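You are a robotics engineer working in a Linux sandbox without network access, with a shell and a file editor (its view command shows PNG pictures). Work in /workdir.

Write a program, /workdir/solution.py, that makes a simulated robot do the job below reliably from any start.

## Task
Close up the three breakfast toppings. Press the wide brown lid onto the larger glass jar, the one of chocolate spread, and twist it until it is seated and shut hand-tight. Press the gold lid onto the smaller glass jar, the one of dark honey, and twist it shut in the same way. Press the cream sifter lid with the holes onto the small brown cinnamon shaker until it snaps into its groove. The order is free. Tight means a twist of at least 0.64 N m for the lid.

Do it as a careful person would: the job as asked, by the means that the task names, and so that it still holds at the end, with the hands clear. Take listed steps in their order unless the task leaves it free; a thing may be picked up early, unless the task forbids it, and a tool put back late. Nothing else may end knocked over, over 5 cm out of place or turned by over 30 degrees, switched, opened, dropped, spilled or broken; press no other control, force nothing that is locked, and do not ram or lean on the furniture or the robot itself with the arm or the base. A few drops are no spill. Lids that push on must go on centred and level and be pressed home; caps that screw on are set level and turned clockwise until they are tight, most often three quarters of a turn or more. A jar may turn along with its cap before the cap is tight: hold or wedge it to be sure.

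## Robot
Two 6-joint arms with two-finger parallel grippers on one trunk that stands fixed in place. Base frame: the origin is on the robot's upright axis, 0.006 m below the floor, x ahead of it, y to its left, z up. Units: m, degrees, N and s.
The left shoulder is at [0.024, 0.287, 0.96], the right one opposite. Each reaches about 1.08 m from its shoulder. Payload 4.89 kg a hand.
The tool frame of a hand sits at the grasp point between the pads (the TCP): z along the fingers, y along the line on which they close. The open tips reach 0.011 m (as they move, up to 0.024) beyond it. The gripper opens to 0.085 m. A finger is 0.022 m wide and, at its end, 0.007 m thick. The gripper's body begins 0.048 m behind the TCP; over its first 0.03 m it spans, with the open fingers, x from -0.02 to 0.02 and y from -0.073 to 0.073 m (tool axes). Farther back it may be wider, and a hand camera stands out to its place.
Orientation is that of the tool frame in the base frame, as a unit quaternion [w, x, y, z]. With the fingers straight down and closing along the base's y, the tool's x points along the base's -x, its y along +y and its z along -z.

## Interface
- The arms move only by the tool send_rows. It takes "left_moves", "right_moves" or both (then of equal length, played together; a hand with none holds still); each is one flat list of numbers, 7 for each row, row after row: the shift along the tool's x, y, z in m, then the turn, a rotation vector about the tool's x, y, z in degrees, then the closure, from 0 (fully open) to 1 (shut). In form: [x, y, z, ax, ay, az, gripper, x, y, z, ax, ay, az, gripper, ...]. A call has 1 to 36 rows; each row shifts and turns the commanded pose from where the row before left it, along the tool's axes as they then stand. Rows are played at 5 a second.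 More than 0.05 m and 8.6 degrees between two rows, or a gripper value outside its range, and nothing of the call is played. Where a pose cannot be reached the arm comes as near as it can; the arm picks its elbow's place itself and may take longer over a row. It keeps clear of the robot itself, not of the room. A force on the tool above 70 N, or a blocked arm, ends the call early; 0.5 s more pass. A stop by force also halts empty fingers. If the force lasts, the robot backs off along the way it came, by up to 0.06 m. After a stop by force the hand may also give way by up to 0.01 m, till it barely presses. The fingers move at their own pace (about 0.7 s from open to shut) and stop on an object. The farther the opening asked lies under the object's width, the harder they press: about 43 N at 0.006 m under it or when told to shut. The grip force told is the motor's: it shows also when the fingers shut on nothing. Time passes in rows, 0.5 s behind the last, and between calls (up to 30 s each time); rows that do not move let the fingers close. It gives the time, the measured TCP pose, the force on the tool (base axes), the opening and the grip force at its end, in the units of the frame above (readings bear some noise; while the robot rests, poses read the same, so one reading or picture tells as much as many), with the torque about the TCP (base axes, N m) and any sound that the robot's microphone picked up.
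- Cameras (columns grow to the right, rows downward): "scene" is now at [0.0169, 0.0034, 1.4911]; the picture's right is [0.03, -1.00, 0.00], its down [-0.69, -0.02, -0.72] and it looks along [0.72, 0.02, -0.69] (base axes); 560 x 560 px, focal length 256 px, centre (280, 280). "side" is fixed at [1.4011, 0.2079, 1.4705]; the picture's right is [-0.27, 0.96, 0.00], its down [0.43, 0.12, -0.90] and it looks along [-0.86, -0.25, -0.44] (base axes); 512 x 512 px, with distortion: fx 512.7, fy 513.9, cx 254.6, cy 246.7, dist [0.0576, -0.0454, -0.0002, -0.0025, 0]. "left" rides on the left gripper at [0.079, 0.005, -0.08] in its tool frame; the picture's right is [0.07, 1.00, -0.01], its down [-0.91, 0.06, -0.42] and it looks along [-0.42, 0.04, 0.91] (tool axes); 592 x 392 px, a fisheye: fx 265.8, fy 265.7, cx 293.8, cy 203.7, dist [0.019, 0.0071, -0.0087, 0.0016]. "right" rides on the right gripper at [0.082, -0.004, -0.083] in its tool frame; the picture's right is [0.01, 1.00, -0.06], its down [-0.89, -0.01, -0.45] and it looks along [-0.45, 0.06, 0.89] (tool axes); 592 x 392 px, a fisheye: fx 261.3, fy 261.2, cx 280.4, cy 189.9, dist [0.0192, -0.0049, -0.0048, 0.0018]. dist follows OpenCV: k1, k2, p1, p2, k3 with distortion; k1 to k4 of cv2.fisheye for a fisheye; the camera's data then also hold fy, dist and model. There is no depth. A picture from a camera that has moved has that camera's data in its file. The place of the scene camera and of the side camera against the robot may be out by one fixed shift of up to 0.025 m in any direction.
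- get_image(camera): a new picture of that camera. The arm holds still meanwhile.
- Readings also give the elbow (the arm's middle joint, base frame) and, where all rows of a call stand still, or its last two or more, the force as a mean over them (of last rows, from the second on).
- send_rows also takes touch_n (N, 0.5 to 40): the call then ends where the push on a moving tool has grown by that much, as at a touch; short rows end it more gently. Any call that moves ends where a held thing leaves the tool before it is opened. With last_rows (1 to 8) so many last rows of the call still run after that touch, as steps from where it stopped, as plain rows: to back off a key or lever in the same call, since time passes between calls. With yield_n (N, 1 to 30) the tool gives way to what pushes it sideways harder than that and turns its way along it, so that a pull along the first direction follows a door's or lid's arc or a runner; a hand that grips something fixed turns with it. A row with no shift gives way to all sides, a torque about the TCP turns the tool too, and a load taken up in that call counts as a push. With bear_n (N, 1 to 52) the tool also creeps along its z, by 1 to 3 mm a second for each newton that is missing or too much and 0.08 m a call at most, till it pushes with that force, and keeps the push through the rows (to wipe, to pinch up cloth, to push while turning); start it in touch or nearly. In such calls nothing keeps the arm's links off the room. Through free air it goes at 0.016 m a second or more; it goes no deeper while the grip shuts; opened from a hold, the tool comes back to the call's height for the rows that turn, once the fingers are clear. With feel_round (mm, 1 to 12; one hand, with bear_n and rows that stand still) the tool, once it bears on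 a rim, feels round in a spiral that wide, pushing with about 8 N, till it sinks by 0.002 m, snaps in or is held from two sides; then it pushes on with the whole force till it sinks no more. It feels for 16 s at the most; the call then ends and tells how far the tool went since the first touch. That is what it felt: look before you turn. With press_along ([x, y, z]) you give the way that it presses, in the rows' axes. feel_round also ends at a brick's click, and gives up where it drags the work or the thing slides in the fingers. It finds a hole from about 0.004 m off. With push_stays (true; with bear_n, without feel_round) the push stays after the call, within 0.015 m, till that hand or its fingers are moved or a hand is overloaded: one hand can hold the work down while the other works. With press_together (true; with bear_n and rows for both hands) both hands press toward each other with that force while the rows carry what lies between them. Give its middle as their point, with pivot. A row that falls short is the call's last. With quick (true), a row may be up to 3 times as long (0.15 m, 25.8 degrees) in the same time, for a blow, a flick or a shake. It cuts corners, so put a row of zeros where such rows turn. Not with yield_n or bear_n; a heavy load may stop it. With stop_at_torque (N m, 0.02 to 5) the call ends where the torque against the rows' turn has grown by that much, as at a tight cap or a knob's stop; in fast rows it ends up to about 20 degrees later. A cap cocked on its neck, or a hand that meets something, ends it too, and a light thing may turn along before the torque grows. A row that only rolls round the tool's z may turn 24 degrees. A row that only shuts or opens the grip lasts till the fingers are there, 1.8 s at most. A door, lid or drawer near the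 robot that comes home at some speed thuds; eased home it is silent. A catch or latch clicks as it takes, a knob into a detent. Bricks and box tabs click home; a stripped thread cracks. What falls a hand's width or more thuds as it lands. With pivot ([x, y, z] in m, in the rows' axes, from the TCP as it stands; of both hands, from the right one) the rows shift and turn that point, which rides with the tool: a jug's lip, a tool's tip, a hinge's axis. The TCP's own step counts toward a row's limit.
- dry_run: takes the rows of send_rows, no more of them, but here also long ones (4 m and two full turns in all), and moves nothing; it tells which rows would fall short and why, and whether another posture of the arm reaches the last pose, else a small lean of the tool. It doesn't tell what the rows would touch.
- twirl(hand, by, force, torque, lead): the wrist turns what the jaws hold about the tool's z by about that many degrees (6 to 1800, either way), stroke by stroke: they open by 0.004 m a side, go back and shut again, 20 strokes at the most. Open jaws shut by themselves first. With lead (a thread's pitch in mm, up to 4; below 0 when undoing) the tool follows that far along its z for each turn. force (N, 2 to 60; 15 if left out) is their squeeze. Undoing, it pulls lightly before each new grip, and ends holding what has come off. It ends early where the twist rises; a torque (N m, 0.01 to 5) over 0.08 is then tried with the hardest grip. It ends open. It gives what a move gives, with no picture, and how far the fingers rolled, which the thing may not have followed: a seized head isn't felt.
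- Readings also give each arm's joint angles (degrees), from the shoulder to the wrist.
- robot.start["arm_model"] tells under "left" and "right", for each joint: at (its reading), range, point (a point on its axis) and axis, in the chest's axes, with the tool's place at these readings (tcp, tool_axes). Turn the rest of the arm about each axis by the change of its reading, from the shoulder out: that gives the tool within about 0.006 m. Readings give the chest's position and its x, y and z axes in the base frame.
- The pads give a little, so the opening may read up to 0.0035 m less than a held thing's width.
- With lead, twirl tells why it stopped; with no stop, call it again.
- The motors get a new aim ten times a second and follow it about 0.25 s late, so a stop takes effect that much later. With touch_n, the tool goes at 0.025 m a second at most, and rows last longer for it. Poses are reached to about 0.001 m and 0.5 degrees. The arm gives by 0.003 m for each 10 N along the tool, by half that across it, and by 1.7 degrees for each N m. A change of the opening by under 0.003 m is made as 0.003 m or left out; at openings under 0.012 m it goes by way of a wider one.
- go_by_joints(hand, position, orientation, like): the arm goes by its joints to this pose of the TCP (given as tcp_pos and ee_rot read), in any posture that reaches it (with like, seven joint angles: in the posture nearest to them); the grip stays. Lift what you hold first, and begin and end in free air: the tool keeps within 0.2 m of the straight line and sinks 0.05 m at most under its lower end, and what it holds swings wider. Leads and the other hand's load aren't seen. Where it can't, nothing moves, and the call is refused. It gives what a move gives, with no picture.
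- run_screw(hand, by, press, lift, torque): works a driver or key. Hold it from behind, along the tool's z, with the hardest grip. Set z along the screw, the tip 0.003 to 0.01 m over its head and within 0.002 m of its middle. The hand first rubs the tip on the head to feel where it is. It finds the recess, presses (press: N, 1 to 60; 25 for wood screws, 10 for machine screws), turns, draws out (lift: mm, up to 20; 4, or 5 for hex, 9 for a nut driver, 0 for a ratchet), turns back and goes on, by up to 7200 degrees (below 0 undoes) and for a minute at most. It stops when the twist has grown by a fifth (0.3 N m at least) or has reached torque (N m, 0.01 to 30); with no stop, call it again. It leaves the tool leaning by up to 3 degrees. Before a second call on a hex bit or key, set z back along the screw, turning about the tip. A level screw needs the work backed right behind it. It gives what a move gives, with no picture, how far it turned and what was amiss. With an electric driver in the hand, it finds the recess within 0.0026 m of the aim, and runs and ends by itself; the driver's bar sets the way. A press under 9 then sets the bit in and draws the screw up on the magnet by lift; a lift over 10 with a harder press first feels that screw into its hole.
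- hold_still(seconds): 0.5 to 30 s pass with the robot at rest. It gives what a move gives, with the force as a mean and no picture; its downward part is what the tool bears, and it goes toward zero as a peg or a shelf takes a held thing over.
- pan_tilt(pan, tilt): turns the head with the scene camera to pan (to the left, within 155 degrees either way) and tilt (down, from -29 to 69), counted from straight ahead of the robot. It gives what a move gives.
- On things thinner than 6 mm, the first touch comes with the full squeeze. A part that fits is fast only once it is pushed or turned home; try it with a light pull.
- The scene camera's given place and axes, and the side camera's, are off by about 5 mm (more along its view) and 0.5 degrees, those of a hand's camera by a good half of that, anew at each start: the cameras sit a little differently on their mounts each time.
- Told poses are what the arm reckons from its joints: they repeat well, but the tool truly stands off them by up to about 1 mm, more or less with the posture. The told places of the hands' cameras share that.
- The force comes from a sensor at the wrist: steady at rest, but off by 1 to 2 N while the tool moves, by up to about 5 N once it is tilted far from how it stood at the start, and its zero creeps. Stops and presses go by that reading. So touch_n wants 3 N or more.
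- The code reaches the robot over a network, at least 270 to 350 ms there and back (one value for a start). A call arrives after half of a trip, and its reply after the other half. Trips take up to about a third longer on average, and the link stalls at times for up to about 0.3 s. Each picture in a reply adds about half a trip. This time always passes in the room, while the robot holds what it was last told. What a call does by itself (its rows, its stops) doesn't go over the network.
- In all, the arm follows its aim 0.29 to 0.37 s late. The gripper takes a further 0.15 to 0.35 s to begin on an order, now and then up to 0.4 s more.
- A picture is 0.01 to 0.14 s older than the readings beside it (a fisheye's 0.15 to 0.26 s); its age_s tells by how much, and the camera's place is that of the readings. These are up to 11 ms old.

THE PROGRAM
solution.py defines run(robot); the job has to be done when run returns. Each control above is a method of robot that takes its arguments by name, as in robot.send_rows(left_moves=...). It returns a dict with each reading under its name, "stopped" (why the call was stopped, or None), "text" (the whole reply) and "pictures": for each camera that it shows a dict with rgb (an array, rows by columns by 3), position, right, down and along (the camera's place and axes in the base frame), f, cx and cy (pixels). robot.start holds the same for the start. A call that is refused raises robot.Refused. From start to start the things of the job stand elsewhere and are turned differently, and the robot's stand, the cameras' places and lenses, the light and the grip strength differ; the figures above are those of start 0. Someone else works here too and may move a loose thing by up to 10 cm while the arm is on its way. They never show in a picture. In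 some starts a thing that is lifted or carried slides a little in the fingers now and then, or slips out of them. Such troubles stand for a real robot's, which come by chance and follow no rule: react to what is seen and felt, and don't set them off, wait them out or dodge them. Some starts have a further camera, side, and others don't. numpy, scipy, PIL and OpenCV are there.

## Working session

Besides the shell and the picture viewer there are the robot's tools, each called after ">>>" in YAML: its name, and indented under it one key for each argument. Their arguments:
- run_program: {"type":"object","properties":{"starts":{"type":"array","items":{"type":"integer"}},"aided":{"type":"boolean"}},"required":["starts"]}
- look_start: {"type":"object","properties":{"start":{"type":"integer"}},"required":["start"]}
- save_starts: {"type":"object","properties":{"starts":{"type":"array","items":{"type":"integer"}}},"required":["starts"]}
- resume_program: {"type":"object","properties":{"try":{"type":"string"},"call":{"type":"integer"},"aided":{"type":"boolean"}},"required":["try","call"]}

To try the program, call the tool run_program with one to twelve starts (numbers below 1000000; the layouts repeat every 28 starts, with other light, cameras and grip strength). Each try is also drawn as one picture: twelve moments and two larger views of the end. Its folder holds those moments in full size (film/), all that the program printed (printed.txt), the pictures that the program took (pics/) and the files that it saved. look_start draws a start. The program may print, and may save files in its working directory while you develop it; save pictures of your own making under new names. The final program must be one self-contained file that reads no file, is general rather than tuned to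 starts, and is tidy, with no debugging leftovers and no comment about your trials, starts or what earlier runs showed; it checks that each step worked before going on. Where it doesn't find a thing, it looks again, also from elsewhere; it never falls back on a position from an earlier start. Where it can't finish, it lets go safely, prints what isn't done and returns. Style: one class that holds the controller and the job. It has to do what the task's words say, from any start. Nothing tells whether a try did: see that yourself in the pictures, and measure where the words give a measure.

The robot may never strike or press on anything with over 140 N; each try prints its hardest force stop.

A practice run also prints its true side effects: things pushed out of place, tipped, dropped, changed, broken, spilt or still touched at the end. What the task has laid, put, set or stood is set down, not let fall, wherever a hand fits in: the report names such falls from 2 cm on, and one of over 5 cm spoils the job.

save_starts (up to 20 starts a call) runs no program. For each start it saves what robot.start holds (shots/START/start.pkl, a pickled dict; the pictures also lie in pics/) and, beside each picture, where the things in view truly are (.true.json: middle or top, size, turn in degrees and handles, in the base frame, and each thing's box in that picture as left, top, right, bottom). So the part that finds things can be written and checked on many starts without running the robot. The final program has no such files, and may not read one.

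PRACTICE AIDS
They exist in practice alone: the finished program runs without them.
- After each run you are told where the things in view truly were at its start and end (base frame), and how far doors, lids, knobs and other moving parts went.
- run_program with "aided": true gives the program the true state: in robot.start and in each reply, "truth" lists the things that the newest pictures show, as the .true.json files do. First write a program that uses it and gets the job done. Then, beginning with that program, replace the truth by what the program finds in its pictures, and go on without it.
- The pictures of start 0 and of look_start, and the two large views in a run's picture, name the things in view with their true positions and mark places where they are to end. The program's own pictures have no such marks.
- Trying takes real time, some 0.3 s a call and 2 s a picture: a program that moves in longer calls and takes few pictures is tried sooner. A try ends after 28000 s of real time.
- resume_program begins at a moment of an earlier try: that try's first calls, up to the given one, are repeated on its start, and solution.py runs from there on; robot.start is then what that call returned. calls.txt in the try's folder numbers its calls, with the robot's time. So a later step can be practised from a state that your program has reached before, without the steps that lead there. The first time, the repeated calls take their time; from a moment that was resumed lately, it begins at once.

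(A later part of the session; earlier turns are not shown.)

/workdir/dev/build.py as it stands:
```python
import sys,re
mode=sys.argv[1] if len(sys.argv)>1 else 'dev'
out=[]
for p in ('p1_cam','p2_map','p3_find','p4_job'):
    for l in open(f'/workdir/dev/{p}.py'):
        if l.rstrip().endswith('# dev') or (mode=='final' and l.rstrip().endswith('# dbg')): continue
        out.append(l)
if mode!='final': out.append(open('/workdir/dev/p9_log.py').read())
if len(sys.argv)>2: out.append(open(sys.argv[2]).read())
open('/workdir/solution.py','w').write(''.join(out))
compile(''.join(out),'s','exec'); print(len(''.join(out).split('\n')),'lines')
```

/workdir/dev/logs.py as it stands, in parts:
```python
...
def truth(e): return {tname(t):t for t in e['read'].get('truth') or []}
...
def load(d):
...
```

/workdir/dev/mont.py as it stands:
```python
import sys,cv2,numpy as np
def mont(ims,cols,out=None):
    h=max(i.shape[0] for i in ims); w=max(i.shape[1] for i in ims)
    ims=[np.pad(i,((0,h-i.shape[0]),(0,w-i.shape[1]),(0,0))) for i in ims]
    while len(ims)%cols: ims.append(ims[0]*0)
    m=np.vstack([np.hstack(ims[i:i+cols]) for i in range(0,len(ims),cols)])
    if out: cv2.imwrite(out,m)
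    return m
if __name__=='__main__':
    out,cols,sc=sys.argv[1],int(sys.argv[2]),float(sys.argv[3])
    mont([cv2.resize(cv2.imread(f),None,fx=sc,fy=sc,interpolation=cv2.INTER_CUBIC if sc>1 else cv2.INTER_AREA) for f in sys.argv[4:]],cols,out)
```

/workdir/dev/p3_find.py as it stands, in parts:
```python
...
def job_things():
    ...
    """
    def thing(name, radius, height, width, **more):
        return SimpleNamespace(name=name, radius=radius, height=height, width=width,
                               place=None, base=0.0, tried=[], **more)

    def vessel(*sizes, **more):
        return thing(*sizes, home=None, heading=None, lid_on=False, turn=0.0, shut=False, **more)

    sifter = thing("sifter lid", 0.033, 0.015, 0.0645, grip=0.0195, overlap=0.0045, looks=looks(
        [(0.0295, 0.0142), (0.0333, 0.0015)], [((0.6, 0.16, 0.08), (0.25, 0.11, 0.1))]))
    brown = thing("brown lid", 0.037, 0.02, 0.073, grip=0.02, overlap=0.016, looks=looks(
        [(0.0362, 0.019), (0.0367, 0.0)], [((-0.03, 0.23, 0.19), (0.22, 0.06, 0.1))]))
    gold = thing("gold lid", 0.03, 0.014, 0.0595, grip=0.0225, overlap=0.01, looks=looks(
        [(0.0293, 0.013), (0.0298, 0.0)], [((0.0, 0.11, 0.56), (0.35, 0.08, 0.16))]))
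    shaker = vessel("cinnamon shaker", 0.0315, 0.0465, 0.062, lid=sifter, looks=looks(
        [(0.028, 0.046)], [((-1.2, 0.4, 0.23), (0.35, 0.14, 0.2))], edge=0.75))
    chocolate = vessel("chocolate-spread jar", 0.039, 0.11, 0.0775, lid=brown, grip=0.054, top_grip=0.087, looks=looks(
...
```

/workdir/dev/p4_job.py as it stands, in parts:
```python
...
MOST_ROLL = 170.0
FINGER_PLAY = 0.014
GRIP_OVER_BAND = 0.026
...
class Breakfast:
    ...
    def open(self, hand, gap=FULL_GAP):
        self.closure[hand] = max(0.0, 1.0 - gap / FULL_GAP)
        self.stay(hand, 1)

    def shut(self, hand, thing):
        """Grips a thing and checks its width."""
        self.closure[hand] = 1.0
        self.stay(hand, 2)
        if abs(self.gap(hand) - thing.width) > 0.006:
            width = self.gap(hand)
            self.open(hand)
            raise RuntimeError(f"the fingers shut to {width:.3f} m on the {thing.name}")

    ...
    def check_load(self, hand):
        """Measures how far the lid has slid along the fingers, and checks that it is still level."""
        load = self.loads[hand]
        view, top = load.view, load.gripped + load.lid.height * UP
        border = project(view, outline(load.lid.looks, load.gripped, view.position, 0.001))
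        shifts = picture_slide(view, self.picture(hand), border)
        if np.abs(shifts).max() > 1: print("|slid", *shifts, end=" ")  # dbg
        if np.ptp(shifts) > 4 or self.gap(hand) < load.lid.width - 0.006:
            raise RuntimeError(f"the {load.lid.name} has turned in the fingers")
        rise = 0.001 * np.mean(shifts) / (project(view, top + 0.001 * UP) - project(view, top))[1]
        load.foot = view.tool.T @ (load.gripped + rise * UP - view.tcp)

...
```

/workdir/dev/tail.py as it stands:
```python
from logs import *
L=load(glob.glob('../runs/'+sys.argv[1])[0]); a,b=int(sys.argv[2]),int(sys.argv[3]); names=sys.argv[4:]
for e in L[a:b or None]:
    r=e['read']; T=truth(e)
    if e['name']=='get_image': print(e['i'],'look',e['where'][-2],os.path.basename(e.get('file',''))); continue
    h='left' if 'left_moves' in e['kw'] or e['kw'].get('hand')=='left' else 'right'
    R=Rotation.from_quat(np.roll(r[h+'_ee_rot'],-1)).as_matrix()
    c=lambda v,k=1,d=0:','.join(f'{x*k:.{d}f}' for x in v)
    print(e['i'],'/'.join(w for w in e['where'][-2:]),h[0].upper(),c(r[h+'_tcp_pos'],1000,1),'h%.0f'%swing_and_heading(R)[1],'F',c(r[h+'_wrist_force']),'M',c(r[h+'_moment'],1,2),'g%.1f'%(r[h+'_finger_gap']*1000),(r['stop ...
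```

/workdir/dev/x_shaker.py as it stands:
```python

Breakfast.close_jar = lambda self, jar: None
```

>>> run_program:
  starts: [0,10,12,13,3,5]
  aided: true

```text
start 0: the program ran to its end; ended at 143 s after 72 calls; force stops 0; side effects: none; picture: runs/020_start0/film.png
truly, at the start (base frame, m): cinnamon shaker middle [0.513, 0.22, 0.939], turned 12.0 degrees; choc spread jar middle [0.908, -0.032, 0.971], turned 110.0 degrees; honey jar middle [0.774, 0.035, 0.964], turned -3.0 degrees; breakfast bowl middle [0.515, 0.046, 0.949], turned 36.0 degrees; sifter lid middle [0.497, 0.317, 0.923], turned -3.0 degrees; quarter-cup measure middle [0.635, 0.198, 0.927], turned 129.0 degrees; glass measuring jug middle [0.502, 0.475, 0.963], turned 1.0 degrees; eggshell middle [0.639, 0.373, 0.929], turned 24.0 degrees; small plastic cup middle [0.731, 0.202, 0.934], turned -16.0 degrees; half-cup measure middle [0.7, 0.308, 0.932], turned -150.0 degrees; spoon middle [0.618, -0.064, 0.924], turned 13.0 degrees
truly, at the end (base frame, m): cinnamon shaker middle [0.513, 0.22, 0.939], turned 12.0 degrees; choc spread jar middle [0.908, -0.032, 0.971], turned 110.0 degrees; honey jar middle [0.774, 0.035, 0.964], turned -3.0 degrees; glass measuring jug middle [0.502, 0.475, 0.963], turned 1.0 degrees; canister lid middle [0.742, 0.521, 1.05], turned 42.0 degrees; eggshell middle [0.639, 0.373, 0.929], turned 24.0 degrees; eggshell middle [0.668, 0.437, 0.937], turned 1.0 degrees; sifter lid middle [0.513, 0.22, 0.965], turned -3.0 degrees; kitchen scale middle [0.623, -0.709, 0.925], turned -88.0 degrees; half-cup measure middle [0.7, 0.308, 0.932], turned -150.0 degrees; oats canister middle [0.742, 0.521, 0.975], turned 42.0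 degrees; kitchen scale tare button middle [0.539, -0.767, 0.935], slid to -0.0 (shut 0.0, open 0.002); lid middle [0.661, -0.237, 0.926], turned 0.0 degrees; quarter-cup measure middle [0.635, 0.198, 0.927], turned 129.0 degrees; lid middle [0.764, -0.308, 0.923], turned -1.0 degrees; small plastic cup middle [0.731, 0.202, 0.934], turned -16.0 degrees
truly, parts that move: kitchen scale tare button slides from 0 (shut) to 2 (open) mm: -0 at the start, -0 to -0 on the way, -0 at the end; pantry cupboard drawer slides from 0 (shut) to 445 (open) mm: 0 at the start, 0 to 0 on the way, 0 at the end; top utensil unit drawer slides from 0 (shut) to 445 (open) mm: 0 at the start, 0 to 0 on the way, 0 at the end
|picked sif 120 0.78 |d -0.2 tt|f 25.0 |end 3.8 Not done: the chocolate-spread jar is not shut.
Not done: the honey jar is not shut.

start 10: the program ran to its end; ended at 139 s after 68 calls; force stops 0; side effects: none; picture: runs/020_start10/film.png
truly, at the start (base frame, m): cinnamon shaker middle [0.458, 0.272, 0.932], turned -45.0 degrees; choc spread jar middle [0.79, -0.075, 0.964], turned -100.0 degrees; honey jar middle [0.889, 0.041, 0.957], turned 13.0 degrees; half-cup measure middle [0.594, 0.311, 0.925], turned -159.0 degrees; breakfast bowl middle [0.514, 0.129, 0.942], turned 24.0 degrees; sifter lid middle [0.545, 0.413, 0.916], turned 7.0 degrees; glass measuring jug middle [0.497, 0.536, 0.956], turned 22.0 degrees; eggshell middle [0.619, 0.463, 0.93], turned 3.0 degrees; eggshell middle [0.641, 0.432, 0.921], turned 1.0 degrees; quarter-cup measure middle [0.66, 0.155, 0.92], turned 144.0 degrees; small plastic cup middle [0.73, 0.244, 0.927], turned -41.0 degrees; spoon middle [0.526, -0.05, 0.917], turned 41.0 degrees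; blue-rimmed ramekin middle [0.747, 0.398, 0.94], turned 38.0 degrees; canister lid middle [0.732, 0.573, 1.043], turned 56.0 degrees
truly, at the end (base frame, m): cinnamon shaker middle [0.458, 0.271, 0.932], turned -45.0 degrees; choc spread jar middle [0.79, -0.075, 0.964], turned -100.0 degrees; honey jar middle [0.889, 0.041, 0.957], turned 13.0 degrees; glass measuring jug middle [0.497, 0.536, 0.956], turned 22.0 degrees; sifter lid middle [0.458, 0.271, 0.958], turned 7.0 degrees; eggshell middle [0.619, 0.463, 0.93], turned 3.0 degrees; half-cup measure middle [0.594, 0.311, 0.925], turned -159.0 degrees; kitchen scale middle [0.601, -0.683, 0.918], turned -86.0 degrees; eggshell middle [0.641, 0.432, 0.921], turned 1.0 degrees; canister lid middle [0.732, 0.573, 1.043], turned 56.0 degrees; kitchen scale tare button middle [0.519, -0.743, 0.928], slid to -0.0 (shut 0.0, open 0.002); blue-rimmed ramekin middle [0.747, 0.398, 0.94], turned 38.0 degrees; oats canister middle [0.732, 0.573, 0.968], turned 56.0 degrees; small plastic cup middle [0.73, 0.244, 0.927], turned -41.0 degrees; breakfast bowl middle [0.514, 0.129, 0.942], turned 24.0 degrees; quarter-cup measure middle [0.66, 0.155, 0.92], turned 144.0 degrees
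truly, parts that move: kitchen scale tare button slides from 0 (shut) to 2 (open) mm: -0 at the start, -0 to -0 on the way, -0 at the end; pantry cupboard drawer slides from 0 (shut) to 445 (open) mm: 0 at the start, 0 to 0 on the way, 0 at the end; top utensil unit drawer slides from 0 (shut) to 445 (open) mm: 0 at the start, 0 to 0 on the way, 0 at the end; second utensil unit drawer slides from 0 (shut) to 445 (open) mm: 0 at the start, 0 to 0 on the way, 0 at the end
|picked sif 60 0.8 |d 3.3 |f 25.0 |end 4.2 Not done: the chocolate-spread jar is not shut.
Not done: the honey jar is not shut.

start 12: the program ran to its end; ended at 143 s after 70 calls; force stops 1, the hardest at 71 N; side effects: none; picture: runs/020_start12/film.png
truly, at the start (base frame, m): cinnamon shaker middle [0.477, 0.273, 0.937], turned 34.0 degrees; choc spread jar middle [0.858, -0.112, 0.969], turned 145.0 degrees; honey jar middle [0.867, 0.12, 0.962], turned -83.0 degrees; half-cup measure middle [0.641, 0.3, 0.93], turned -144.0 degrees; lid middle [0.568, -0.191, 0.924], turned 5.0 degrees; breakfast bowl middle [0.539, 0.123, 0.947], turned 36.0 degrees; sifter lid middle [0.482, 0.383, 0.921], turned -2.0 degrees; eggshell middle [0.61, 0.425, 0.927], turned 0.0 degrees; quarter-cup measure middle [0.662, 0.17, 0.925], turned 139.0 degrees; small plastic cup middle [0.734, 0.22, 0.932], turned 36.0 degrees; eggshell middle [0.657, 0.46, 0.936], turned 1.0 degrees; lid middle [0.703, -0.222, 0.921], turned 3.0 degrees; glass measuring jug middle [0.475, 0.516, 0.961], turned 21.0 degrees; blue-rimmed ramekin middle [0.806, 0.319, 0.945], turned -14.0 degrees; spoon middle [0.612, -0.039, 0.922], turned 43.0 degrees; canister lid middle [0.761, 0.59, 1.048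], turned 6.0 degrees
truly, at the end (base frame, m): cinnamon shaker middle [0.479, 0.273, 0.937], turned 34.0 degrees; choc spread jar middle [0.858, -0.112, 0.969], turned 145.0 degrees; honey jar middle [0.867, 0.12, 0.962], turned -83.0 degrees; sifter lid middle [0.479, 0.273, 0.963], turned 0.0 degrees; glass measuring jug middle [0.475, 0.516, 0.961], turned 21.0 degrees; eggshell middle [0.61, 0.425, 0.927], turned 0.0 degrees; eggshell middle [0.657, 0.46, 0.936], turned 1.0 degrees; kitchen scale middle [0.625, -0.686, 0.923], turned -87.0 degrees; half-cup measure middle [0.641, 0.3, 0.93], turned -144.0 degrees; kitchen scale tare button middle [0.542, -0.745, 0.933], slid to -0.0 (shut 0.0, open 0.002); canister lid middle [0.761, 0.59, 1.048], turned 6.0 degrees; oats canister middle [0.761, 0.59, 0.973], turned 6.0 degrees; small plastic cup middle [0.734, 0.22, 0.932], turned 36.0 degrees; lid middle [0.568, -0.191, 0.924], turned 5.0 degrees; blue-rimmed ramekin middle [0.806, 0.319, 0.945], turned -14.0 degrees; breakfast bowl middle [0.539, 0.123, 0.947], turned 36.0 degrees
truly, parts that move: kitchen scale tare button slides from 0 (shut) to 2 (open) mm: -0 at the start, -0 to -0 on the way, -0 at the end; pantry cupboard drawer slides from 0 (shut) to 445 (open) mm: 0 at the start, 0 to 0 on the way, 0 at the end; top utensil unit drawer slides from 0 (shut) to 445 (open) mm: 0 at the start, 0 to 0 on the way, 0 at the end
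|picked sif 80 0.74 |d -0.1 t|f 25.0 |end 2.7 Not done: the chocolate-spread jar is not shut.
Not done: the honey jar is not shut.

start 13: the program ran to its end; ended at 152 s after 75 calls; force stops 0; side effects: none; picture: runs/020_start13/film.png
truly, at the start (base frame, m): cinnamon shaker middle [0.512, 0.194, 0.937], turned 170.0 degrees; choc spread jar middle [0.843, -0.101, 0.969], turned 118.0 degrees; honey jar middle [0.886, 0.12, 0.962], turned -20.0 degrees; sifter lid middle [0.501, 0.34, 0.922], turned 3.0 degrees; eggshell middle [0.613, 0.351, 0.928], turned -25.0 degrees; breakfast bowl middle [0.519, 0.047, 0.948], turned 5.0 degrees; half-cup measure middle [0.692, 0.288, 0.93], turned -131.0 degrees; quarter-cup measure middle [0.675, 0.134, 0.926], turned 146.0 degrees; glass measuring jug middle [0.564, 0.488, 0.961], turned -10.0 degrees; spoon middle [0.554, -0.125, 0.922], turned -28.0 degrees; small plastic cup middle [0.751, 0.166, 0.932], turned 27.0 degrees; eggshell middle [0.681, 0.436, 0.936], turned 29.0 degrees; lid middle [0.657, -0.273, 0.924], turned 2.0 degrees; canister lid middle [0.697, 0.559, 1.049], turned 44.0 degrees; blue-rimmed ramekin middle [0.833, 0.233, 0.945], turned 40.0 degrees; oats canister middle [0.697, 0.559, 0.973], turned 44.0 degrees
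truly, at the end (base frame, m): cinnamon shaker middle [0.512, 0.195, 0.937], turned 170.0 degrees; choc spread jar middle [0.843, -0.101, 0.969], turned 118.0 degrees; honey jar middle [0.886, 0.12, 0.962], turned -20.0 degrees; glass measuring jug middle [0.564, 0.488, 0.961], turned -10.0 degrees; canister lid middle [0.697, 0.559, 1.049], turned 44.0 degrees; eggshell middle [0.613, 0.351, 0.928], turned -25.0 degrees; eggshell middle [0.681, 0.436, 0.936], turned 29.0 degrees; sifter lid middle [0.512, 0.195, 0.964], turned 1.0 degrees; oats canister middle [0.697, 0.559, 0.973], turned 44.0 degrees; half-cup measure middle [0.692, 0.288, 0.93], turned -131.0 degrees; kitchen scale middle [0.615, -0.736, 0.923], turned -88.0 degrees; lid middle [0.657, -0.273, 0.924], turned 2.0 degrees; kitchen scale tare button middle [0.531, -0.794, 0.933], slid to -0.0 (shut 0.0, open 0.002); lid middle [0.791, -0.329, 0.921], turned 7.0 degrees; small plastic cup middle [0.751, 0.166, 0.932], turned 27.0 degrees; quarter-cup measure middle [0.675, 0.134, 0.926], turned 146.0 degrees
truly, parts that move: kitchen scale tare button slides from 0 (shut) to 2 (open) mm: -0 at the start, -0 to -0 on the way, -0 at the end; top utensil unit drawer slides from 0 (shut) to 445 (open) mm: 0 at the start, 0 to 0 on the way, 0 at the end; pantry cupboard drawer slides from 0 (shut) to 445 (open) mm: 0 at the start, 0 to 0 on the way, 0 at the end
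|picked sif 130 0.8 |slid -8 -11 |slid -8 -11 |d -1.8 ttt|f 25.0 |f 40.0 |end 5.2 Not done: the chocolate-spread jar is not shut.
Not done: the honey jar is not shut.

start 3: the program ran to its end; ended at 138 s after 69 calls; force stops 0; side effects: none; picture: runs/020_start3/film.png
truly, at the start (base frame, m): cinnamon shaker middle [0.469, 0.183, 0.933], turned -27.0 degrees; choc spread jar middle [0.445, -0.241, 0.964], turned -29.0 degrees; honey jar middle [0.673, -0.241, 0.957], turned -35.0 degrees; lid middle [0.559, -0.309, 0.919], turned 0.0 degrees; breakfast bowl middle [0.468, 0.005, 0.943], turned -58.0 degrees; spoon middle [0.553, -0.081, 0.918], turned 37.0 degrees; lid middle [0.73, -0.342, 0.916], turned -1.0 degrees; quarter-cup measure middle [0.603, 0.106, 0.921], turned -180.0 degrees; sifter lid middle [0.518, 0.268, 0.917], turned -9.0 degrees
truly, at the end (base frame, m): cinnamon shaker middle [0.469, 0.183, 0.933], turned -27.0 degrees; choc spread jar middle [0.445, -0.241, 0.964], turned -29.0 degrees; honey jar middle [0.673, -0.241, 0.957], turned -35.0 degrees; glass measuring jug middle [0.533, 0.419, 0.957], turned -44.0 degrees; canister lid middle [0.771, 0.489, 1.044], turned -5.0 degrees; lid middle [0.559, -0.309, 0.919], turned 0.0 degrees; eggshell middle [0.67, 0.354, 0.931], turned -6.0 degrees; eggshell middle [0.621, 0.311, 0.923], turned 32.0 degrees; apple middle [0.758, -0.564, 0.94], turned -11.0 degrees; kitchen scale middle [0.486, -0.745, 0.918], turned -77.0 degrees; sifter lid middle [0.469, 0.183, 0.959], turned -8.0 degrees; oats canister middle [0.771, 0.489, 0.968], turned -5.0 degrees; lid middle [0.73, -0.342, 0.916], turned -1.0 degrees; half-cup measure middle [0.637, 0.211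, 0.926], turned -162.0 degrees; blue-rimmed ramekin middle [0.792, 0.253, 0.941], turned -1.0 degrees; kitchen scale tare button middle [0.415, -0.819, 0.928], slid to -0.0 (shut 0.0, open 0.002)
truly, parts that move: kitchen scale tare button slides from 0 (shut) to 2 (open) mm: -0 at the start, -0 to -0 on the way, -0 at the end; pantry cupboard drawer slides from 0 (shut) to 445 (open) mm: 0 at the start, 0 to 0 on the way, 0 at the end; top utensil unit drawer slides from 0 (shut) to 445 (open) mm: 0 at the start, 0 to 0 on the way, 0 at the end
|picked sif 50 0.82 |d 3.1 |f 25.0 |f 40.0 |end 4.6 Not done: the chocolate-spread jar is not shut.
Not done: the honey jar is not shut.

start 5: the program ran to its end; ended at 141 s after 71 calls; force stops 0; side effects: none; picture: runs/020_start5/film.png
truly, at the start (base frame, m): cinnamon shaker middle [0.522, 0.203, 0.937], turned 110.0 degrees; choc spread jar middle [0.735, -0.177, 0.969], turned -87.0 degrees; honey jar middle [0.879, -0.248, 0.962], turned -169.0 degrees; lid middle [0.561, -0.283, 0.924], turned -1.0 degrees; breakfast bowl middle [0.534, 0.027, 0.947], turned -32.0 degrees; lid middle [0.703, -0.322, 0.921], turned -6.0 degrees; spoon middle [0.58, -0.089, 0.922], turned 8.0 degrees; sifter lid middle [0.53, 0.319, 0.921], turned -10.0 degrees; quarter-cup measure middle [0.652, 0.085, 0.925], turned 130.0 degrees; eggshell middle [0.671, 0.321, 0.927], turned -52.0 degrees; small plastic cup middle [0.746, 0.123, 0.932], turned -7.0 degrees; half-cup measure middle [0.711, 0.221, 0.93], turned -150.0 degrees; glass measuring jug middle [0.593, 0.453, 0.961], turned 49.0 degrees
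truly, at the end (base frame, m): cinnamon shaker middle [0.522, 0.203, 0.937], turned 110.0 degrees; choc spread jar middle [0.735, -0.177, 0.969], turned -87.0 degrees; honey jar middle [0.879, -0.248, 0.962], turned -169.0 degrees; glass measuring jug middle [0.593, 0.453, 0.961], turned 49.0 degrees; kitchen scale tare button middle [0.419, -0.655, 0.933], slid to -0.0 (shut 0.0, open 0.002); kitchen scale middle [0.515, -0.691, 0.923], turned -143.0 degrees; lid middle [0.561, -0.283, 0.924], turned -1.0 degrees; sifter lid middle [0.522, 0.203, 0.963], turned -10.0 degrees; eggshell middle [0.671, 0.321, 0.927], turned -52.0 degrees; eggshell middle [0.716, 0.367, 0.934], turned -7.0 degrees; apple middle [0.767, -0.584, 0.947], turned -21.0 degrees; canister lid middle [0.819, 0.501, 1.048], turned -6.0 degrees; lid middle [0.703, -0.322, 0.921], turned -6.0 degrees; half-cup measure middle [0.711, 0.221, 0.93], turned -150.0 degrees; oats canister middle [0.819, 0.501, 0.973], turned -6.0 degrees; small plastic cup middle [0.746, 0.123, 0.932], turned -7.0 degrees
truly, parts that move: kitchen scale tare button slides from 0 (shut) to 2 (open) mm: -0 at the start, -0 to -0 on the way, -0 at the end; top utensil unit drawer slides from 0 (shut) to 445 (open) mm: 0 at the start, 0 to 0 on the way, 0 at the end; pantry cupboard drawer slides from 0 (shut) to 445 (open) mm: 0 at the start, 0 to 0 on the way, 0 at the end
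|picked sif 50 0.82 |d 0.2 t|f 25.0 |f 40.0 |end 4.1 Not done: the chocolate-spread jar is not shut.
Not done: the honey jar is not shut.
```

```bash
cd /workdir/dev; python tail.py 020_start12 46 66 sifter shaker; echo; python tail.py 020_start13 47 70 sifter
```

```text
46 pick_lid/feel L 481.7,382.4,964.4 h80 F -0,1,0 M -0.10,-0.03,0.02 g79.2   sifter:482,383,921 y-2 t0 shaker:477,273,937 y34 t0
47 look look 062_left.png
48 pick_lid/feel L 480.6,382.8,933.9 h80 F 0,0,0 M -0.03,0.06,0.01 g79.2   sifter:482,383,921 y-2 t0 shaker:477,273,937 y34 t0
49 shut/stay L 480.9,382.8,940.1 h80 F -1,0,7 M -0.10,0.26,0.01 g59.9 stopped in row 1 (left hand):   sifter:481,383,921 y-2 t0 shaker:477,273,937 y34 t0
50 look look 065_left.png
51 set_lid_on/move L 483.2,345.6,994.2 h80 F -0,1,-0 M -0.13,0.00,0.00 g59.6   sifter:483,347,974 y0 t1 shaker:477,273,937 y34 t0
52 look look 068_left.png
53 set_lid_on/move L 478.1,271.8,996.7 h80 F 0,0,0 M -0.08,0.06,0.01 g59.6   sifter:478,273,977 y0 t1 shaker:477,273,937 y34 t0
54 look check_load 070_left.png
55 set_lid_on/nudge L 478.1,271.9,987.0 h80 F 0,1,1 M -0.17,0.01,0.02 g59.6 stopped in row 9 (left hand):   sifter:478,273,967 y0 t1 shaker:478,273,937 y34 t0
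56 look check_load 073_left.png
57 tap_in/nudge L 478.2,272.1,989.3 h80 F -0,1,0 M -0.12,-0.01,0.00 g59.6   sifter:478,273,969 y0 t1 shaker:478,273,937 y34 t0
58 tap_in/nudge L 478.1,272.2,984.8 h80 F -0,0,3 M -0.01,-0.08,0.00 g59.6   sifter:478,273,964 y0 t1 shaker:479,273,937 y34 t0
59 open/stay L 478.0,272.1,983.5 h80 F -0,-0,1 M 0.04,-0.08,0.00 g79.2   sifter:478,273,964 y0 t0 shaker:478,273,937 y34 t0
60 grip_over_band/nudge L 478.0,271.9,985.8 h80 F -1,-0,0 M 0.02,-0.09,0.00 g79.2   sifter:478,273,964 y0 t0 shaker:478,273,937 y34 t0
61 shut/stay L 478.0,271.9,985.9 h80 F -1,0,0 M 0.00,-0.08,-0.01 g58.9   sifter:478,273,964 y0 t0 shaker:478,273,937 y34 t0
62 close_shaker/stay L 478.4,271.8,984.5 h80 F -4,1,25 M -0.04,0.18,0.01 g58.9  snap sifter:478,273,963 y0 t0 shaker:478,273,937 y34 t0
63 ease_off/stay L 478.4,271.8,984.5 h80 F 0,0,1 M -0.04,-0.01,0.00 g58.9   sifter:479,273,963 y0 t0 shaker:479,273,937 y34 t0
64 open/stay L 478.3,271.9,983.7 h80 F -0,0,0 M -0.02,-0.01,0.00 g72.7   sifter:479,273,963 y0 t0 shaker:479,273,937 y34 t0
65 rise/move L 478.0,272.0,1075.3 h80 F 0,-0,0 M 0.01,0.05,-0.01 g72.7   sifter:479,273,963 y0 t0 shaker:479,273,937 y34 t0

47 look look 062_left.png
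48 pick_lid/feel L 499.6,340.8,933.2 h130 F 0,0,0 M -0.08,0.02,0.00 g79.1   sifter:501,340,922 y3 t0
49 shut/stay L 499.7,340.6,933.5 h130 F -0,0,0 M -0.05,-0.06,-0.01 g66.4   sifter:500,340,922 y3 t0
50 look look 065_left.png
51 set_lid_on/move L 456.0,253.5,993.4 h130 F 0,1,-1 M -0.09,0.02,-0.01 g59.1   sifter:456,253,974 y1 t0
52 look look 068_left.png
53 set_lid_on/move L 511.1,194.7,990.7 h130 F -0,1,-0 M -0.14,0.00,-0.01 g59.1   sifter:511,194,971 y1 t1
54 look check_load 071_left.png
55 set_lid_on/nudge L 511.2,194.9,988.2 h130 F -0,0,1 M -0.02,-0.06,-0.01 g59.1 stopped in row 5 (left hand):   sifter:511,194,968 y1 t1
56 look check_load 073_left.png
57 tap_in/nudge L 511.4,194.9,990.4 h130 F 0,1,0 M -0.12,0.01,-0.02 g59.1   sifter:511,194,971 y1 t1
58 tap_in/nudge L 511.8,194.8,988.1 h130 F -0,1,8 M 0.09,-0.24,0.02 g59.1   sifter:512,194,968 y1 t0
59 tap_in/nudge L 511.8,196.0,989.8 h130 F -0,0,-0 M -0.01,-0.07,-0.03 g59.1   sifter:512,195,970 y1 t1
60 tap_in/nudge L 512.0,195.7,987.9 h130 F 0,0,4 M -0.05,-0.11,-0.02 g59.1   sifter:512,195,968 y1 t0
61 tap_in/nudge L 512.1,195.7,991.0 h130 F -0,0,-1 M -0.10,-0.04,-0.03 g59.1   sifter:512,195,971 y1 t1
62 tap_in/nudge L 512.2,195.0,985.6 h130 F 0,0,0 M -0.09,0.01,-0.02 g59.1   sifter:512,195,966 y1 t1
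63 open/stay L 512.2,195.0,985.7 h130 F 0,1,-0 M -0.10,-0.01,-0.03 g79.1   sifter:512,195,965 y1 t0
64 grip_over_band/nudge L 512.2,195.0,985.7 h130 F -0,0,0 M -0.08,-0.06,-0.02 g79.1   sifter:512,195,965 y1 t0
65 shut/stay L 512.2,195.0,985.8 h130 F 0,0,0 M -0.08,0.01,-0.03 g58.9   sifter:512,195,965 y1 t0
66 close_shaker/stay L 512.8,194.6,985.5 h130 F -4,2,24 M -0.06,0.18,-0.03 g58.9   sifter:513,194,965 y1 t0
67 close_shaker/stay L 512.9,194.4,981.3 h130 F -8,0,38 M -0.05,0.23,-0.02 g59.9  snap sifter:513,194,964 y1 t0
68 ease_off/stay L 512.5,194.8,981.6 h130 F 0,0,3 M -0.06,-0.05,0.00 g59.9   sifter:512,195,964 y1 t0
69 open/stay L 512.4,194.8,980.5 h130 F 0,0,0 M -0.02,0.01,0.00 g74.0   sifter:512,195,964 y1 t0
```

```bash
cd /workdir/dev; python - <<'E'
from logs import *
import cv2
ims=[]
for r,i in (('020_start12',47),('020_start12',50),('020_start13',50),('020_start13',52),('020_start10',None),('020_start5',None)):
    L=load('../runs/'+r)
    if i is None: i=[e['i'] for e in L if e['name']=='get_image' and e['where'][-3]=='pick_lid'][0]
    e=L[i]; im=cv2.imread(e['file']); print(r,i,e['last']['left_finger_gap'], e['last']['left_tcp_pos'][2]-e['level'], e['level'])
    ims.append(cv2.resize(im[170:392,170:420],None,fx=2.4,fy=2.4,interpolation=cv2.INTER_CUBIC))
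cv2.imwrite('/tmp/a.png',np.vstack([np.hstack(ims[:3]),np.hstack(ims[3:])]))
L=load('../runs/020_start12'); print(L[49]['read']['stopped']); print(truth(L[49])['sifter'])
E
```

```text
020_start12 47 0.0792 0.049699274887663125 0.9147007251123369
020_start12 50 0.0599 0.025399274887663137 0.9147007251123369
020_start13 50 0.0664 0.019199382102533358 0.9143006178974666
020_start13 52 0.0591 0.07909938210253331 0.9143006178974666
020_start10 50 0.067 0.01990085734018443 0.9076991426598155
020_start5 50 0.0675 0.018699448997662405 0.9136005510023376
stopped in row 1 (left hand): the force on the tool passed its limit at 71 N (the readings are from after the stop); the commanded pose is now the measured one
{'name': 'sifter lid', 'centre': [0.481, 0.383, 0.921], 'size': [0.068, 0.066, 0.015], 'yaw': -2.0, 'tilt': 0, 'foot_top_z': [0.914, 0.929]}
```

View /tmp/a.png

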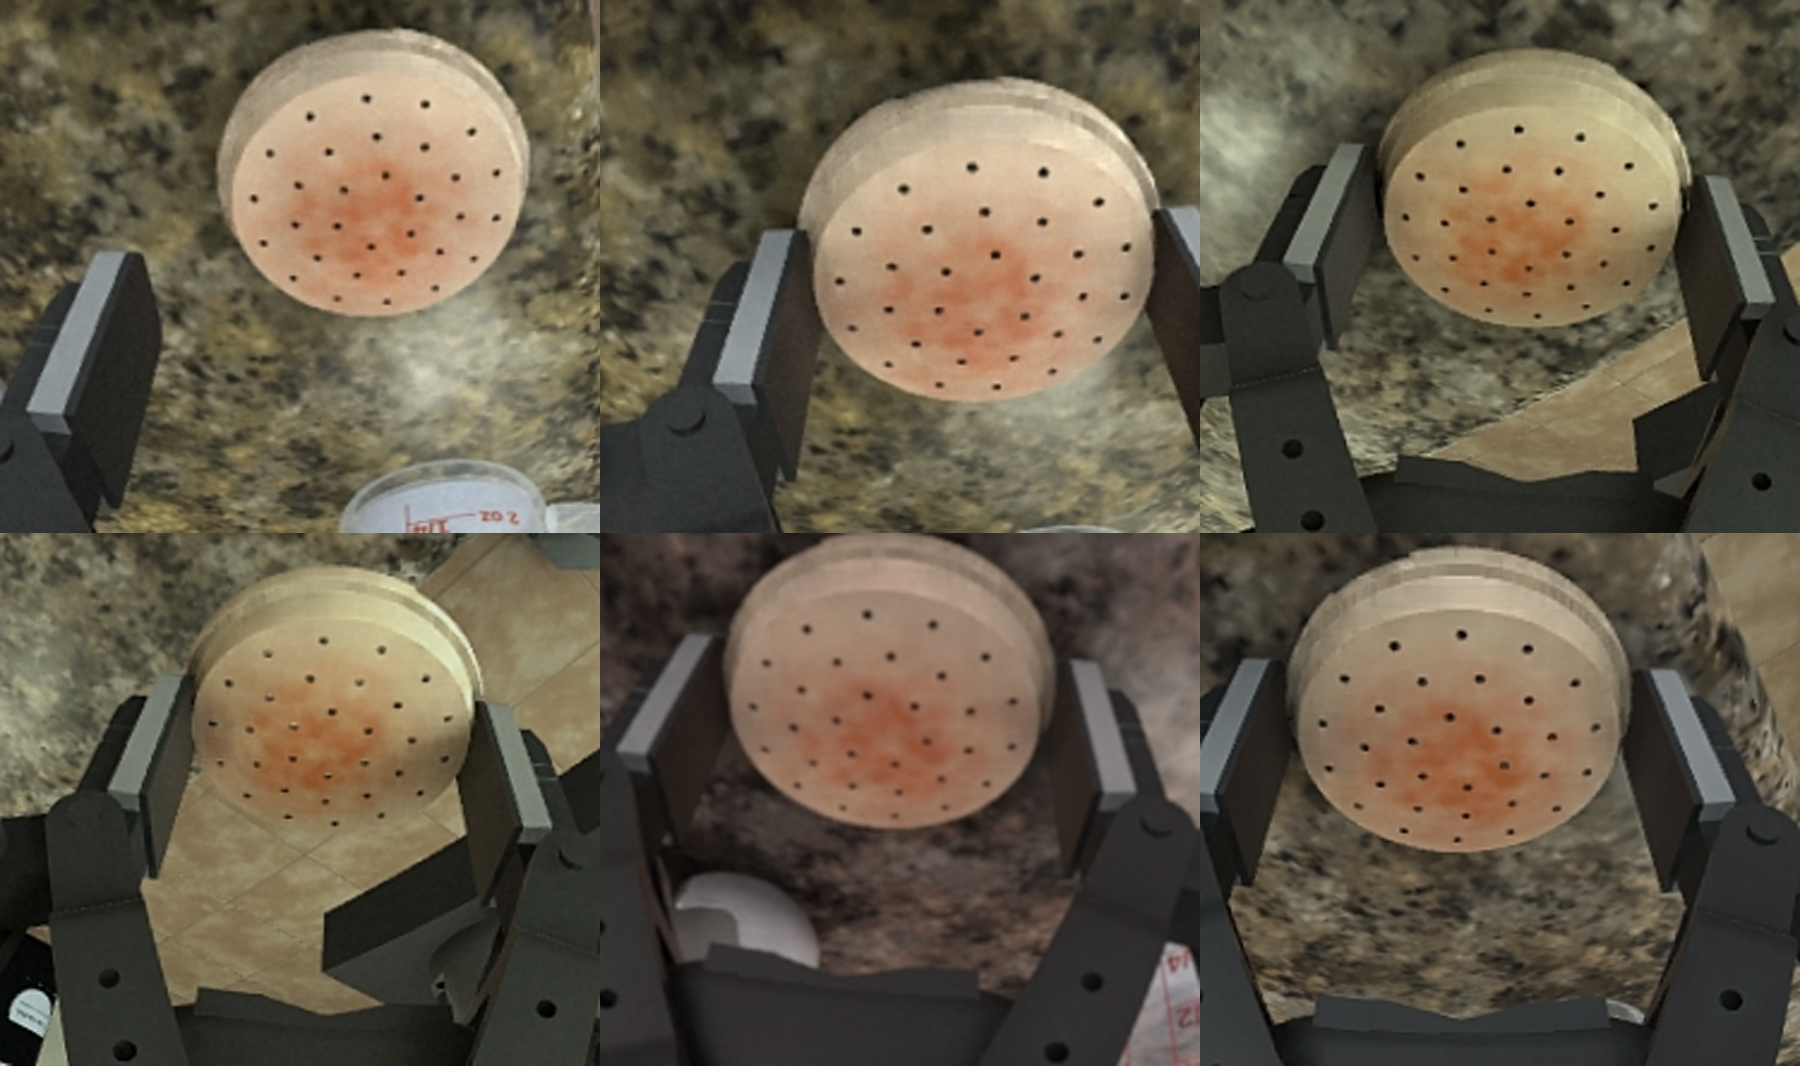

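```bash
cd /workdir/dev; sed -i 's/0.0645, grip=0.0195,/0.0645, grip=0.0178,/' p3_find.py; sed -i 's/thing.width) > 0.006/thing.width) > WIDTH_PLAY/; s/lid.width - 0.006/lid.width - WIDTH_PLAY/; s/^FINGER_PLAY = 0.014/FINGER_PLAY = 0.014\nWIDTH_PLAY = 0.0075/' p4_job.py; grep -n WIDTH_PLAY p4_job.py; python build.py dev x_shaker.py
```

```text
21:WIDTH_PLAY = 0.0075
164:        if abs(self.gap(hand) - thing.width) > WIDTH_PLAY:
439:        if np.ptp(shifts) > 4 or self.gap(hand) < load.lid.width - WIDTH_PLAY:
472:        if self.gap(hand) < lid.width - WIDTH_PLAY:
1392 lines
```

>>> run_program:
  starts: [12,13,8,40]
  aided: true

```text
start 12: the program ran to its end; ended at 142 s after 68 calls; force stops 0; side effects: none; picture: runs/021_start12/film.png
truly, at the start (base frame, m): cinnamon shaker middle [0.477, 0.273, 0.937], turned 34.0 degrees; choc spread jar middle [0.858, -0.112, 0.969], turned 145.0 degrees; honey jar middle [0.867, 0.12, 0.962], turned -83.0 degrees; half-cup measure middle [0.641, 0.3, 0.93], turned -144.0 degrees; lid middle [0.568, -0.191, 0.924], turned 5.0 degrees; breakfast bowl middle [0.539, 0.123, 0.947], turned 36.0 degrees; sifter lid middle [0.482, 0.383, 0.921], turned -2.0 degrees; eggshell middle [0.61, 0.425, 0.927], turned 0.0 degrees; quarter-cup measure middle [0.662, 0.17, 0.925], turned 139.0 degrees; small plastic cup middle [0.734, 0.22, 0.932], turned 36.0 degrees; eggshell middle [0.657, 0.46, 0.936], turned 1.0 degrees; lid middle [0.703, -0.222, 0.921], turned 3.0 degrees; glass measuring jug middle [0.475, 0.516, 0.961], turned 21.0 degrees; blue-rimmed ramekin middle [0.806, 0.319, 0.945], turned -14.0 degrees; spoon middle [0.612, -0.039, 0.922], turned 43.0 degrees; canister lid middle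 [0.761, 0.59, 1.048], turned 6.0 degrees
truly, at the end (base frame, m): cinnamon shaker middle [0.476, 0.273, 0.937], turned 34.0 degrees; choc spread jar middle [0.858, -0.112, 0.969], turned 145.0 degrees; honey jar middle [0.867, 0.12, 0.962], turned -83.0 degrees; sifter lid middle [0.476, 0.273, 0.963], turned 3.0 degrees; glass measuring jug middle [0.475, 0.516, 0.961], turned 21.0 degrees; eggshell middle [0.61, 0.425, 0.927], turned 0.0 degrees; eggshell middle [0.657, 0.46, 0.936], turned 1.0 degrees; kitchen scale middle [0.625, -0.686, 0.923], turned -87.0 degrees; half-cup measure middle [0.641, 0.3, 0.93], turned -144.0 degrees; kitchen scale tare button middle [0.542, -0.745, 0.933], slid to -0.0 (shut 0.0, open 0.002); canister lid middle [0.761, 0.59, 1.048], turned 6.0 degrees; oats canister middle [0.761, 0.59, 0.973], turned 6.0 degrees; small plastic cup middle [0.734, 0.22, 0.932], turned 36.0 degrees; lid middle [0.568, -0.191, 0.924], turned 5.0 degrees; blue-rimmed ramekin middle [0.806, 0.319, 0.945], turned -14.0 degrees; breakfast bowl middle [0.539, 0.123, 0.947], turned 36.0 degrees
truly, parts that move: kitchen scale tare button slides from 0 (shut) to 2 (open) mm: -0 at the start, -0 to -0 on the way, -0 at the end; pantry cupboard drawer slides from 0 (shut) to 445 (open) mm: 0 at the start, 0 to 0 on the way, 0 at the end; top utensil unit drawer slides from 0 (shut) to 445 (open) mm: 0 at the start, 0 to 0 on the way, 0 at the end
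|picked sif 80 0.83 |d 3.2 |f 25.0 |end 4.5 Not done: the chocolate-spread jar is not shut.
Not done: the honey jar is not shut.

start 13: the program ran to its end; ended at 150 s after 73 calls; force stops 0; side effects: none; picture: runs/021_start13/film.png
truly, at the start (base frame, m): cinnamon shaker middle [0.512, 0.194, 0.937], turned 170.0 degrees; choc spread jar middle [0.843, -0.101, 0.969], turned 118.0 degrees; honey jar middle [0.886, 0.12, 0.962], turned -20.0 degrees; sifter lid middle [0.501, 0.34, 0.922], turned 3.0 degrees; eggshell middle [0.613, 0.351, 0.928], turned -25.0 degrees; breakfast bowl middle [0.519, 0.047, 0.948], turned 5.0 degrees; half-cup measure middle [0.692, 0.288, 0.93], turned -131.0 degrees; quarter-cup measure middle [0.675, 0.134, 0.926], turned 146.0 degrees; glass measuring jug middle [0.564, 0.488, 0.961], turned -10.0 degrees; spoon middle [0.554, -0.125, 0.922], turned -28.0 degrees; small plastic cup middle [0.751, 0.166, 0.932], turned 27.0 degrees; eggshell middle [0.681, 0.436, 0.936], turned 29.0 degrees; lid middle [0.657, -0.273, 0.924], turned 2.0 degrees; canister lid middle [0.697, 0.559, 1.049], turned 44.0 degrees; blue-rimmed ramekin middle [0.833, 0.233, 0.945], turned 40.0 degrees; oats canister middle [0.697, 0.559, 0.973], turned 44.0 degrees
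truly, at the end (base frame, m): cinnamon shaker middle [0.511, 0.195, 0.937], turned 169.0 degrees; choc spread jar middle [0.843, -0.101, 0.969], turned 118.0 degrees; honey jar middle [0.886, 0.12, 0.962], turned -20.0 degrees; glass measuring jug middle [0.564, 0.488, 0.961], turned -10.0 degrees; canister lid middle [0.697, 0.559, 1.049], turned 44.0 degrees; eggshell middle [0.613, 0.351, 0.928], turned -25.0 degrees; eggshell middle [0.681, 0.436, 0.936], turned 29.0 degrees; sifter lid middle [0.511, 0.195, 0.964], turned 2.0 degrees; oats canister middle [0.697, 0.559, 0.973], turned 44.0 degrees; half-cup measure middle [0.692, 0.288, 0.93], turned -131.0 degrees; kitchen scale middle [0.615, -0.736, 0.923], turned -88.0 degrees; lid middle [0.657, -0.273, 0.924], turned 2.0 degrees; kitchen scale tare button middle [0.531, -0.794, 0.933], slid to -0.0 (shut 0.0, open 0.002); lid middle [0.791, -0.329, 0.921], turned 7.0 degrees; small plastic cup middle [0.751, 0.166, 0.932], turned 27.0 degrees; quarter-cup measure middle [0.675, 0.134, 0.926], turned 146.0 degrees
truly, parts that move: kitchen scale tare button slides from 0 (shut) to 2 (open) mm: -0 at the start, -0 to -0 on the way, -0 at the end; top utensil unit drawer slides from 0 (shut) to 445 (open) mm: 0 at the start, 0 to 0 on the way, 0 at the end; pantry cupboard drawer slides from 0 (shut) to 445 (open) mm: 0 at the start, 0 to 0 on the way, 0 at the end
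|picked sif 130 0.74 |d 0.1 tt|f 25.0 |f 40.0 |end 5.1 Not done: the chocolate-spread jar is not shut.
Not done: the honey jar is not shut.

start 8: the program ran to its end; ended at 149 s after 72 calls; force stops 0; side effects: none; picture: runs/021_start8/film.png
truly, at the start (base frame, m): cinnamon shaker middle [0.44, 0.248, 0.932], turned -76.0 degrees; choc spread jar middle [0.8, -0.035, 0.964], turned 104.0 degrees; honey jar middle [0.755, 0.085, 0.957], turned 102.0 degrees; half-cup measure middle [0.552, 0.311, 0.925], turned -130.0 degrees; sifter lid middle [0.413, 0.369, 0.916], turned 10.0 degrees; lid middle [0.519, -0.149, 0.919], turned 6.0 degrees; glass measuring jug middle [0.385, 0.478, 0.956], turned 9.0 degrees; spoon middle [0.528, -0.028, 0.917], turned 37.0 degrees; eggshell middle [0.54, 0.441, 0.922], turned -24.0 degrees; breakfast bowl middle [0.473, 0.112, 0.942], turned 25.0 degrees; small plastic cup middle [0.665, 0.262, 0.927], turned 30.0 degrees; eggshell middle [0.575, 0.489, 0.929], turned 5.0 degrees; canister lid middle [0.611, 0.608, 1.043], turned 32.0 degrees; quarter-cup measure middle [0.64, 0.178, 0.92], turned 138.0 degrees; oats canister middle [0.611, 0.608, 0.968], turned 32.0 degrees
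truly, at the end (base frame, m): cinnamon shaker middle [0.439, 0.248, 0.932], turned -76.0 degrees; choc spread jar middle [0.8, -0.035, 0.964], turned 104.0 degrees; honey jar middle [0.755, 0.085, 0.957], turned 102.0 degrees; canister lid middle [0.611, 0.608, 1.043], turned 32.0 degrees; half-cup measure middle [0.552, 0.311, 0.925], turned -130.0 degrees; eggshell middle [0.54, 0.441, 0.922], turned -24.0 degrees; kitchen scale middle [0.619, -0.657, 0.918], turned -83.0 degrees; eggshell middle [0.575, 0.489, 0.929], turned 5.0 degrees; glass measuring jug middle [0.385, 0.478, 0.956], turned 9.0 degrees; sifter lid middle [0.439, 0.248, 0.958], turned 10.0 degrees; kitchen scale tare button middle [0.541, -0.722, 0.928], slid to -0.0 (shut 0.0, open 0.002); oats canister middle [0.611, 0.608, 0.968], turned 32.0 degrees; small plastic cup middle [0.665, 0.262, 0.927], turned 30.0 degrees; blue-rimmed ramekin middle [0.773, 0.388, 0.94], turned 6.0 degrees; quarter-cup measure middle [0.64, 0.178, 0.92], turned 138.0 degrees; breakfast bowl middle [0.473, 0.112, 0.942], turned 25.0 degrees
truly, parts that move: kitchen scale tare button slides from 0 (shut) to 2 (open) mm: -0 at the start, -0 to -0 on the way, -0 at the end; pantry cupboard drawer slides from 0 (shut) to 445 (open) mm: 0 at the start, 0 to 0 on the way, 0 at the end; top utensil unit drawer slides from 0 (shut) to 445 (open) mm: 0 at the start, 0 to 0 on the way, 0 at the end
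|picked sif 100 0.9 |d 0.1 tt|f 25.0 |end 4.6 Not done: the chocolate-spread jar is not shut.
Not done: the honey jar is not shut.

start 40: the program ran to its end; ended at 149 s after 72 calls; force stops 0; side effects: none; picture: runs/021_start40/film.png
truly, at the start (base frame, m): cinnamon shaker middle [0.477, 0.273, 0.937], turned 34.0 degrees; choc spread jar middle [0.858, -0.112, 0.969], turned 145.0 degrees; honey jar middle [0.867, 0.12, 0.962], turned -83.0 degrees; breakfast bowl middle [0.539, 0.123, 0.947], turned 36.0 degrees; lid middle [0.568, -0.191, 0.924], turned 5.0 degrees; sifter lid middle [0.482, 0.383, 0.921], turned -2.0 degrees; spoon middle [0.612, -0.039, 0.922], turned 43.0 degrees; quarter-cup measure middle [0.662, 0.17, 0.925], turned 139.0 degrees; half-cup measure middle [0.641, 0.3, 0.93], turned -144.0 degrees; lid middle [0.703, -0.222, 0.921], turned 3.0 degrees; small plastic cup middle [0.734, 0.22, 0.932], turned 36.0 degrees; eggshell middle [0.61, 0.425, 0.927], turned 0.0 degrees; glass measuring jug middle [0.475, 0.516, 0.961], turned 21.0 degrees
truly, at the end (base frame, m): cinnamon shaker middle [0.477, 0.272, 0.937], turned 34.0 degrees; choc spread jar middle [0.858, -0.112, 0.969], turned 145.0 degrees; honey jar middle [0.867, 0.12, 0.962], turned -83.0 degrees; sifter lid middle [0.477, 0.272, 0.963], turned -3.0 degrees; glass measuring jug middle [0.475, 0.516, 0.961], turned 21.0 degrees; eggshell middle [0.61, 0.425, 0.927], turned 0.0 degrees; eggshell middle [0.657, 0.46, 0.936], turned 1.0 degrees; kitchen scale middle [0.625, -0.686, 0.923], turned -87.0 degrees; half-cup measure middle [0.641, 0.3, 0.93], turned -144.0 degrees; kitchen scale tare button middle [0.542, -0.745, 0.933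], slid to -0.0 (shut 0.0, open 0.002); canister lid middle [0.761, 0.59, 1.048], turned 6.0 degrees; oats canister middle [0.761, 0.59, 0.973], turned 6.0 degrees; small plastic cup middle [0.734, 0.22, 0.932], turned 36.0 degrees; lid middle [0.568, -0.191, 0.924], turned 5.0 degrees; blue-rimmed ramekin middle [0.806, 0.319, 0.945], turned -14.0 degrees; breakfast bowl middle [0.539, 0.123, 0.947], turned 36.0 degrees
truly, parts that move: kitchen scale tare button slides from 0 (shut) to 2 (open) mm: -0 at the start, -0 to -0 on the way, -0 at the end; pantry cupboard drawer slides from 0 (shut) to 445 (open) mm: 0 at the start, 0 to 0 on the way, 0 at the end; top utensil unit drawer slides from 0 (shut) to 445 (open) mm: 0 at the start, 0 to 0 on the way, 0 at the end
|picked sif 70 0.69 |d 0.1 tt|f 25.0 |end 4.4 Not done: the chocolate-spread jar is not shut.
Not done: the honey jar is not shut.
```

```bash
cd /workdir/dev; python - <<'E'
from logs import *
for d in sorted(glob.glob('../runs/021_*')):
    L=pickle.load(open(d+'/log.pkl','rb'))
    for e in L:
        if 'shut' in e['where'] or e['where'][-2:]==['set_lid_on','move']:
            r=e['read']; print(d[-8:],e['where'][-3:], round(r['left_finger_gap']*1000,1), r['left_wrist_force'], r['left_gripper_force'],r['stopped'])
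E
python build.py dev
```

```text
_start12 ['pick_lid', 'shut', 'stay'] 67.1 [0.2, 1.1, 4.0] 66.9 None
_start12 ['close_shaker', 'set_lid_on', 'move'] 67.1 [-0.3, 0.9, 0.9] 66.7 None
_start12 ['close_shaker', 'set_lid_on', 'move'] 66.4 [0.3, 0.4, 0.0] 61.5 None
_start12 ['grip_over_band', 'shut', 'stay'] 59.2 [0.3, 0.3, 0.7] 66.8 None
_start13 ['pick_lid', 'shut', 'stay'] 66.4 [0.5, 0.1, 0.2] 37.8 None
_start13 ['close_shaker', 'set_lid_on', 'move'] 66.4 [0.4, 0.8, -0.3] 37.3 None
_start13 ['close_shaker', 'set_lid_on', 'move'] 66.4 [-0.2, 0.6, -0.5] 38.1 None
_start13 ['grip_over_band', 'shut', 'stay'] 59.7 [0.0, 0.3, -0.3] 37.1 None
_start40 ['pick_lid', 'shut', 'stay'] 67.3 [-0.2, 0.0, 0.3] 56.2 None
_start40 ['close_shaker', 'set_lid_on', 'move'] 67.3 [-0.2, 0.1, 0.2] 56.1 None
_start40 ['close_shaker', 'set_lid_on', 'move'] 67.3 [-0.3, -0.1, 0.0] 56.9 None
_start40 ['grip_over_band', 'shut', 'stay'] 60.0 [-0.3, -0.1, -0.1] 55.7 None
1_start8 ['pick_lid', 'shut', 'stay'] 68.0 [-0.6, 0.5, 0.3] 93.2 None
1_start8 ['close_shaker', 'set_lid_on', 'move'] 68.0 [0.0, 0.3, 0.1] 93.3 None
1_start8 ['close_shaker', 'set_lid_on', 'move'] 68.0 [-0.4, 0.8, 0.3] 93.7 None
1_start8 ['grip_over_band', 'shut', 'stay'] 60.9 [0.2, 0.4, -0.4] 94.7 None
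1390 lines
```

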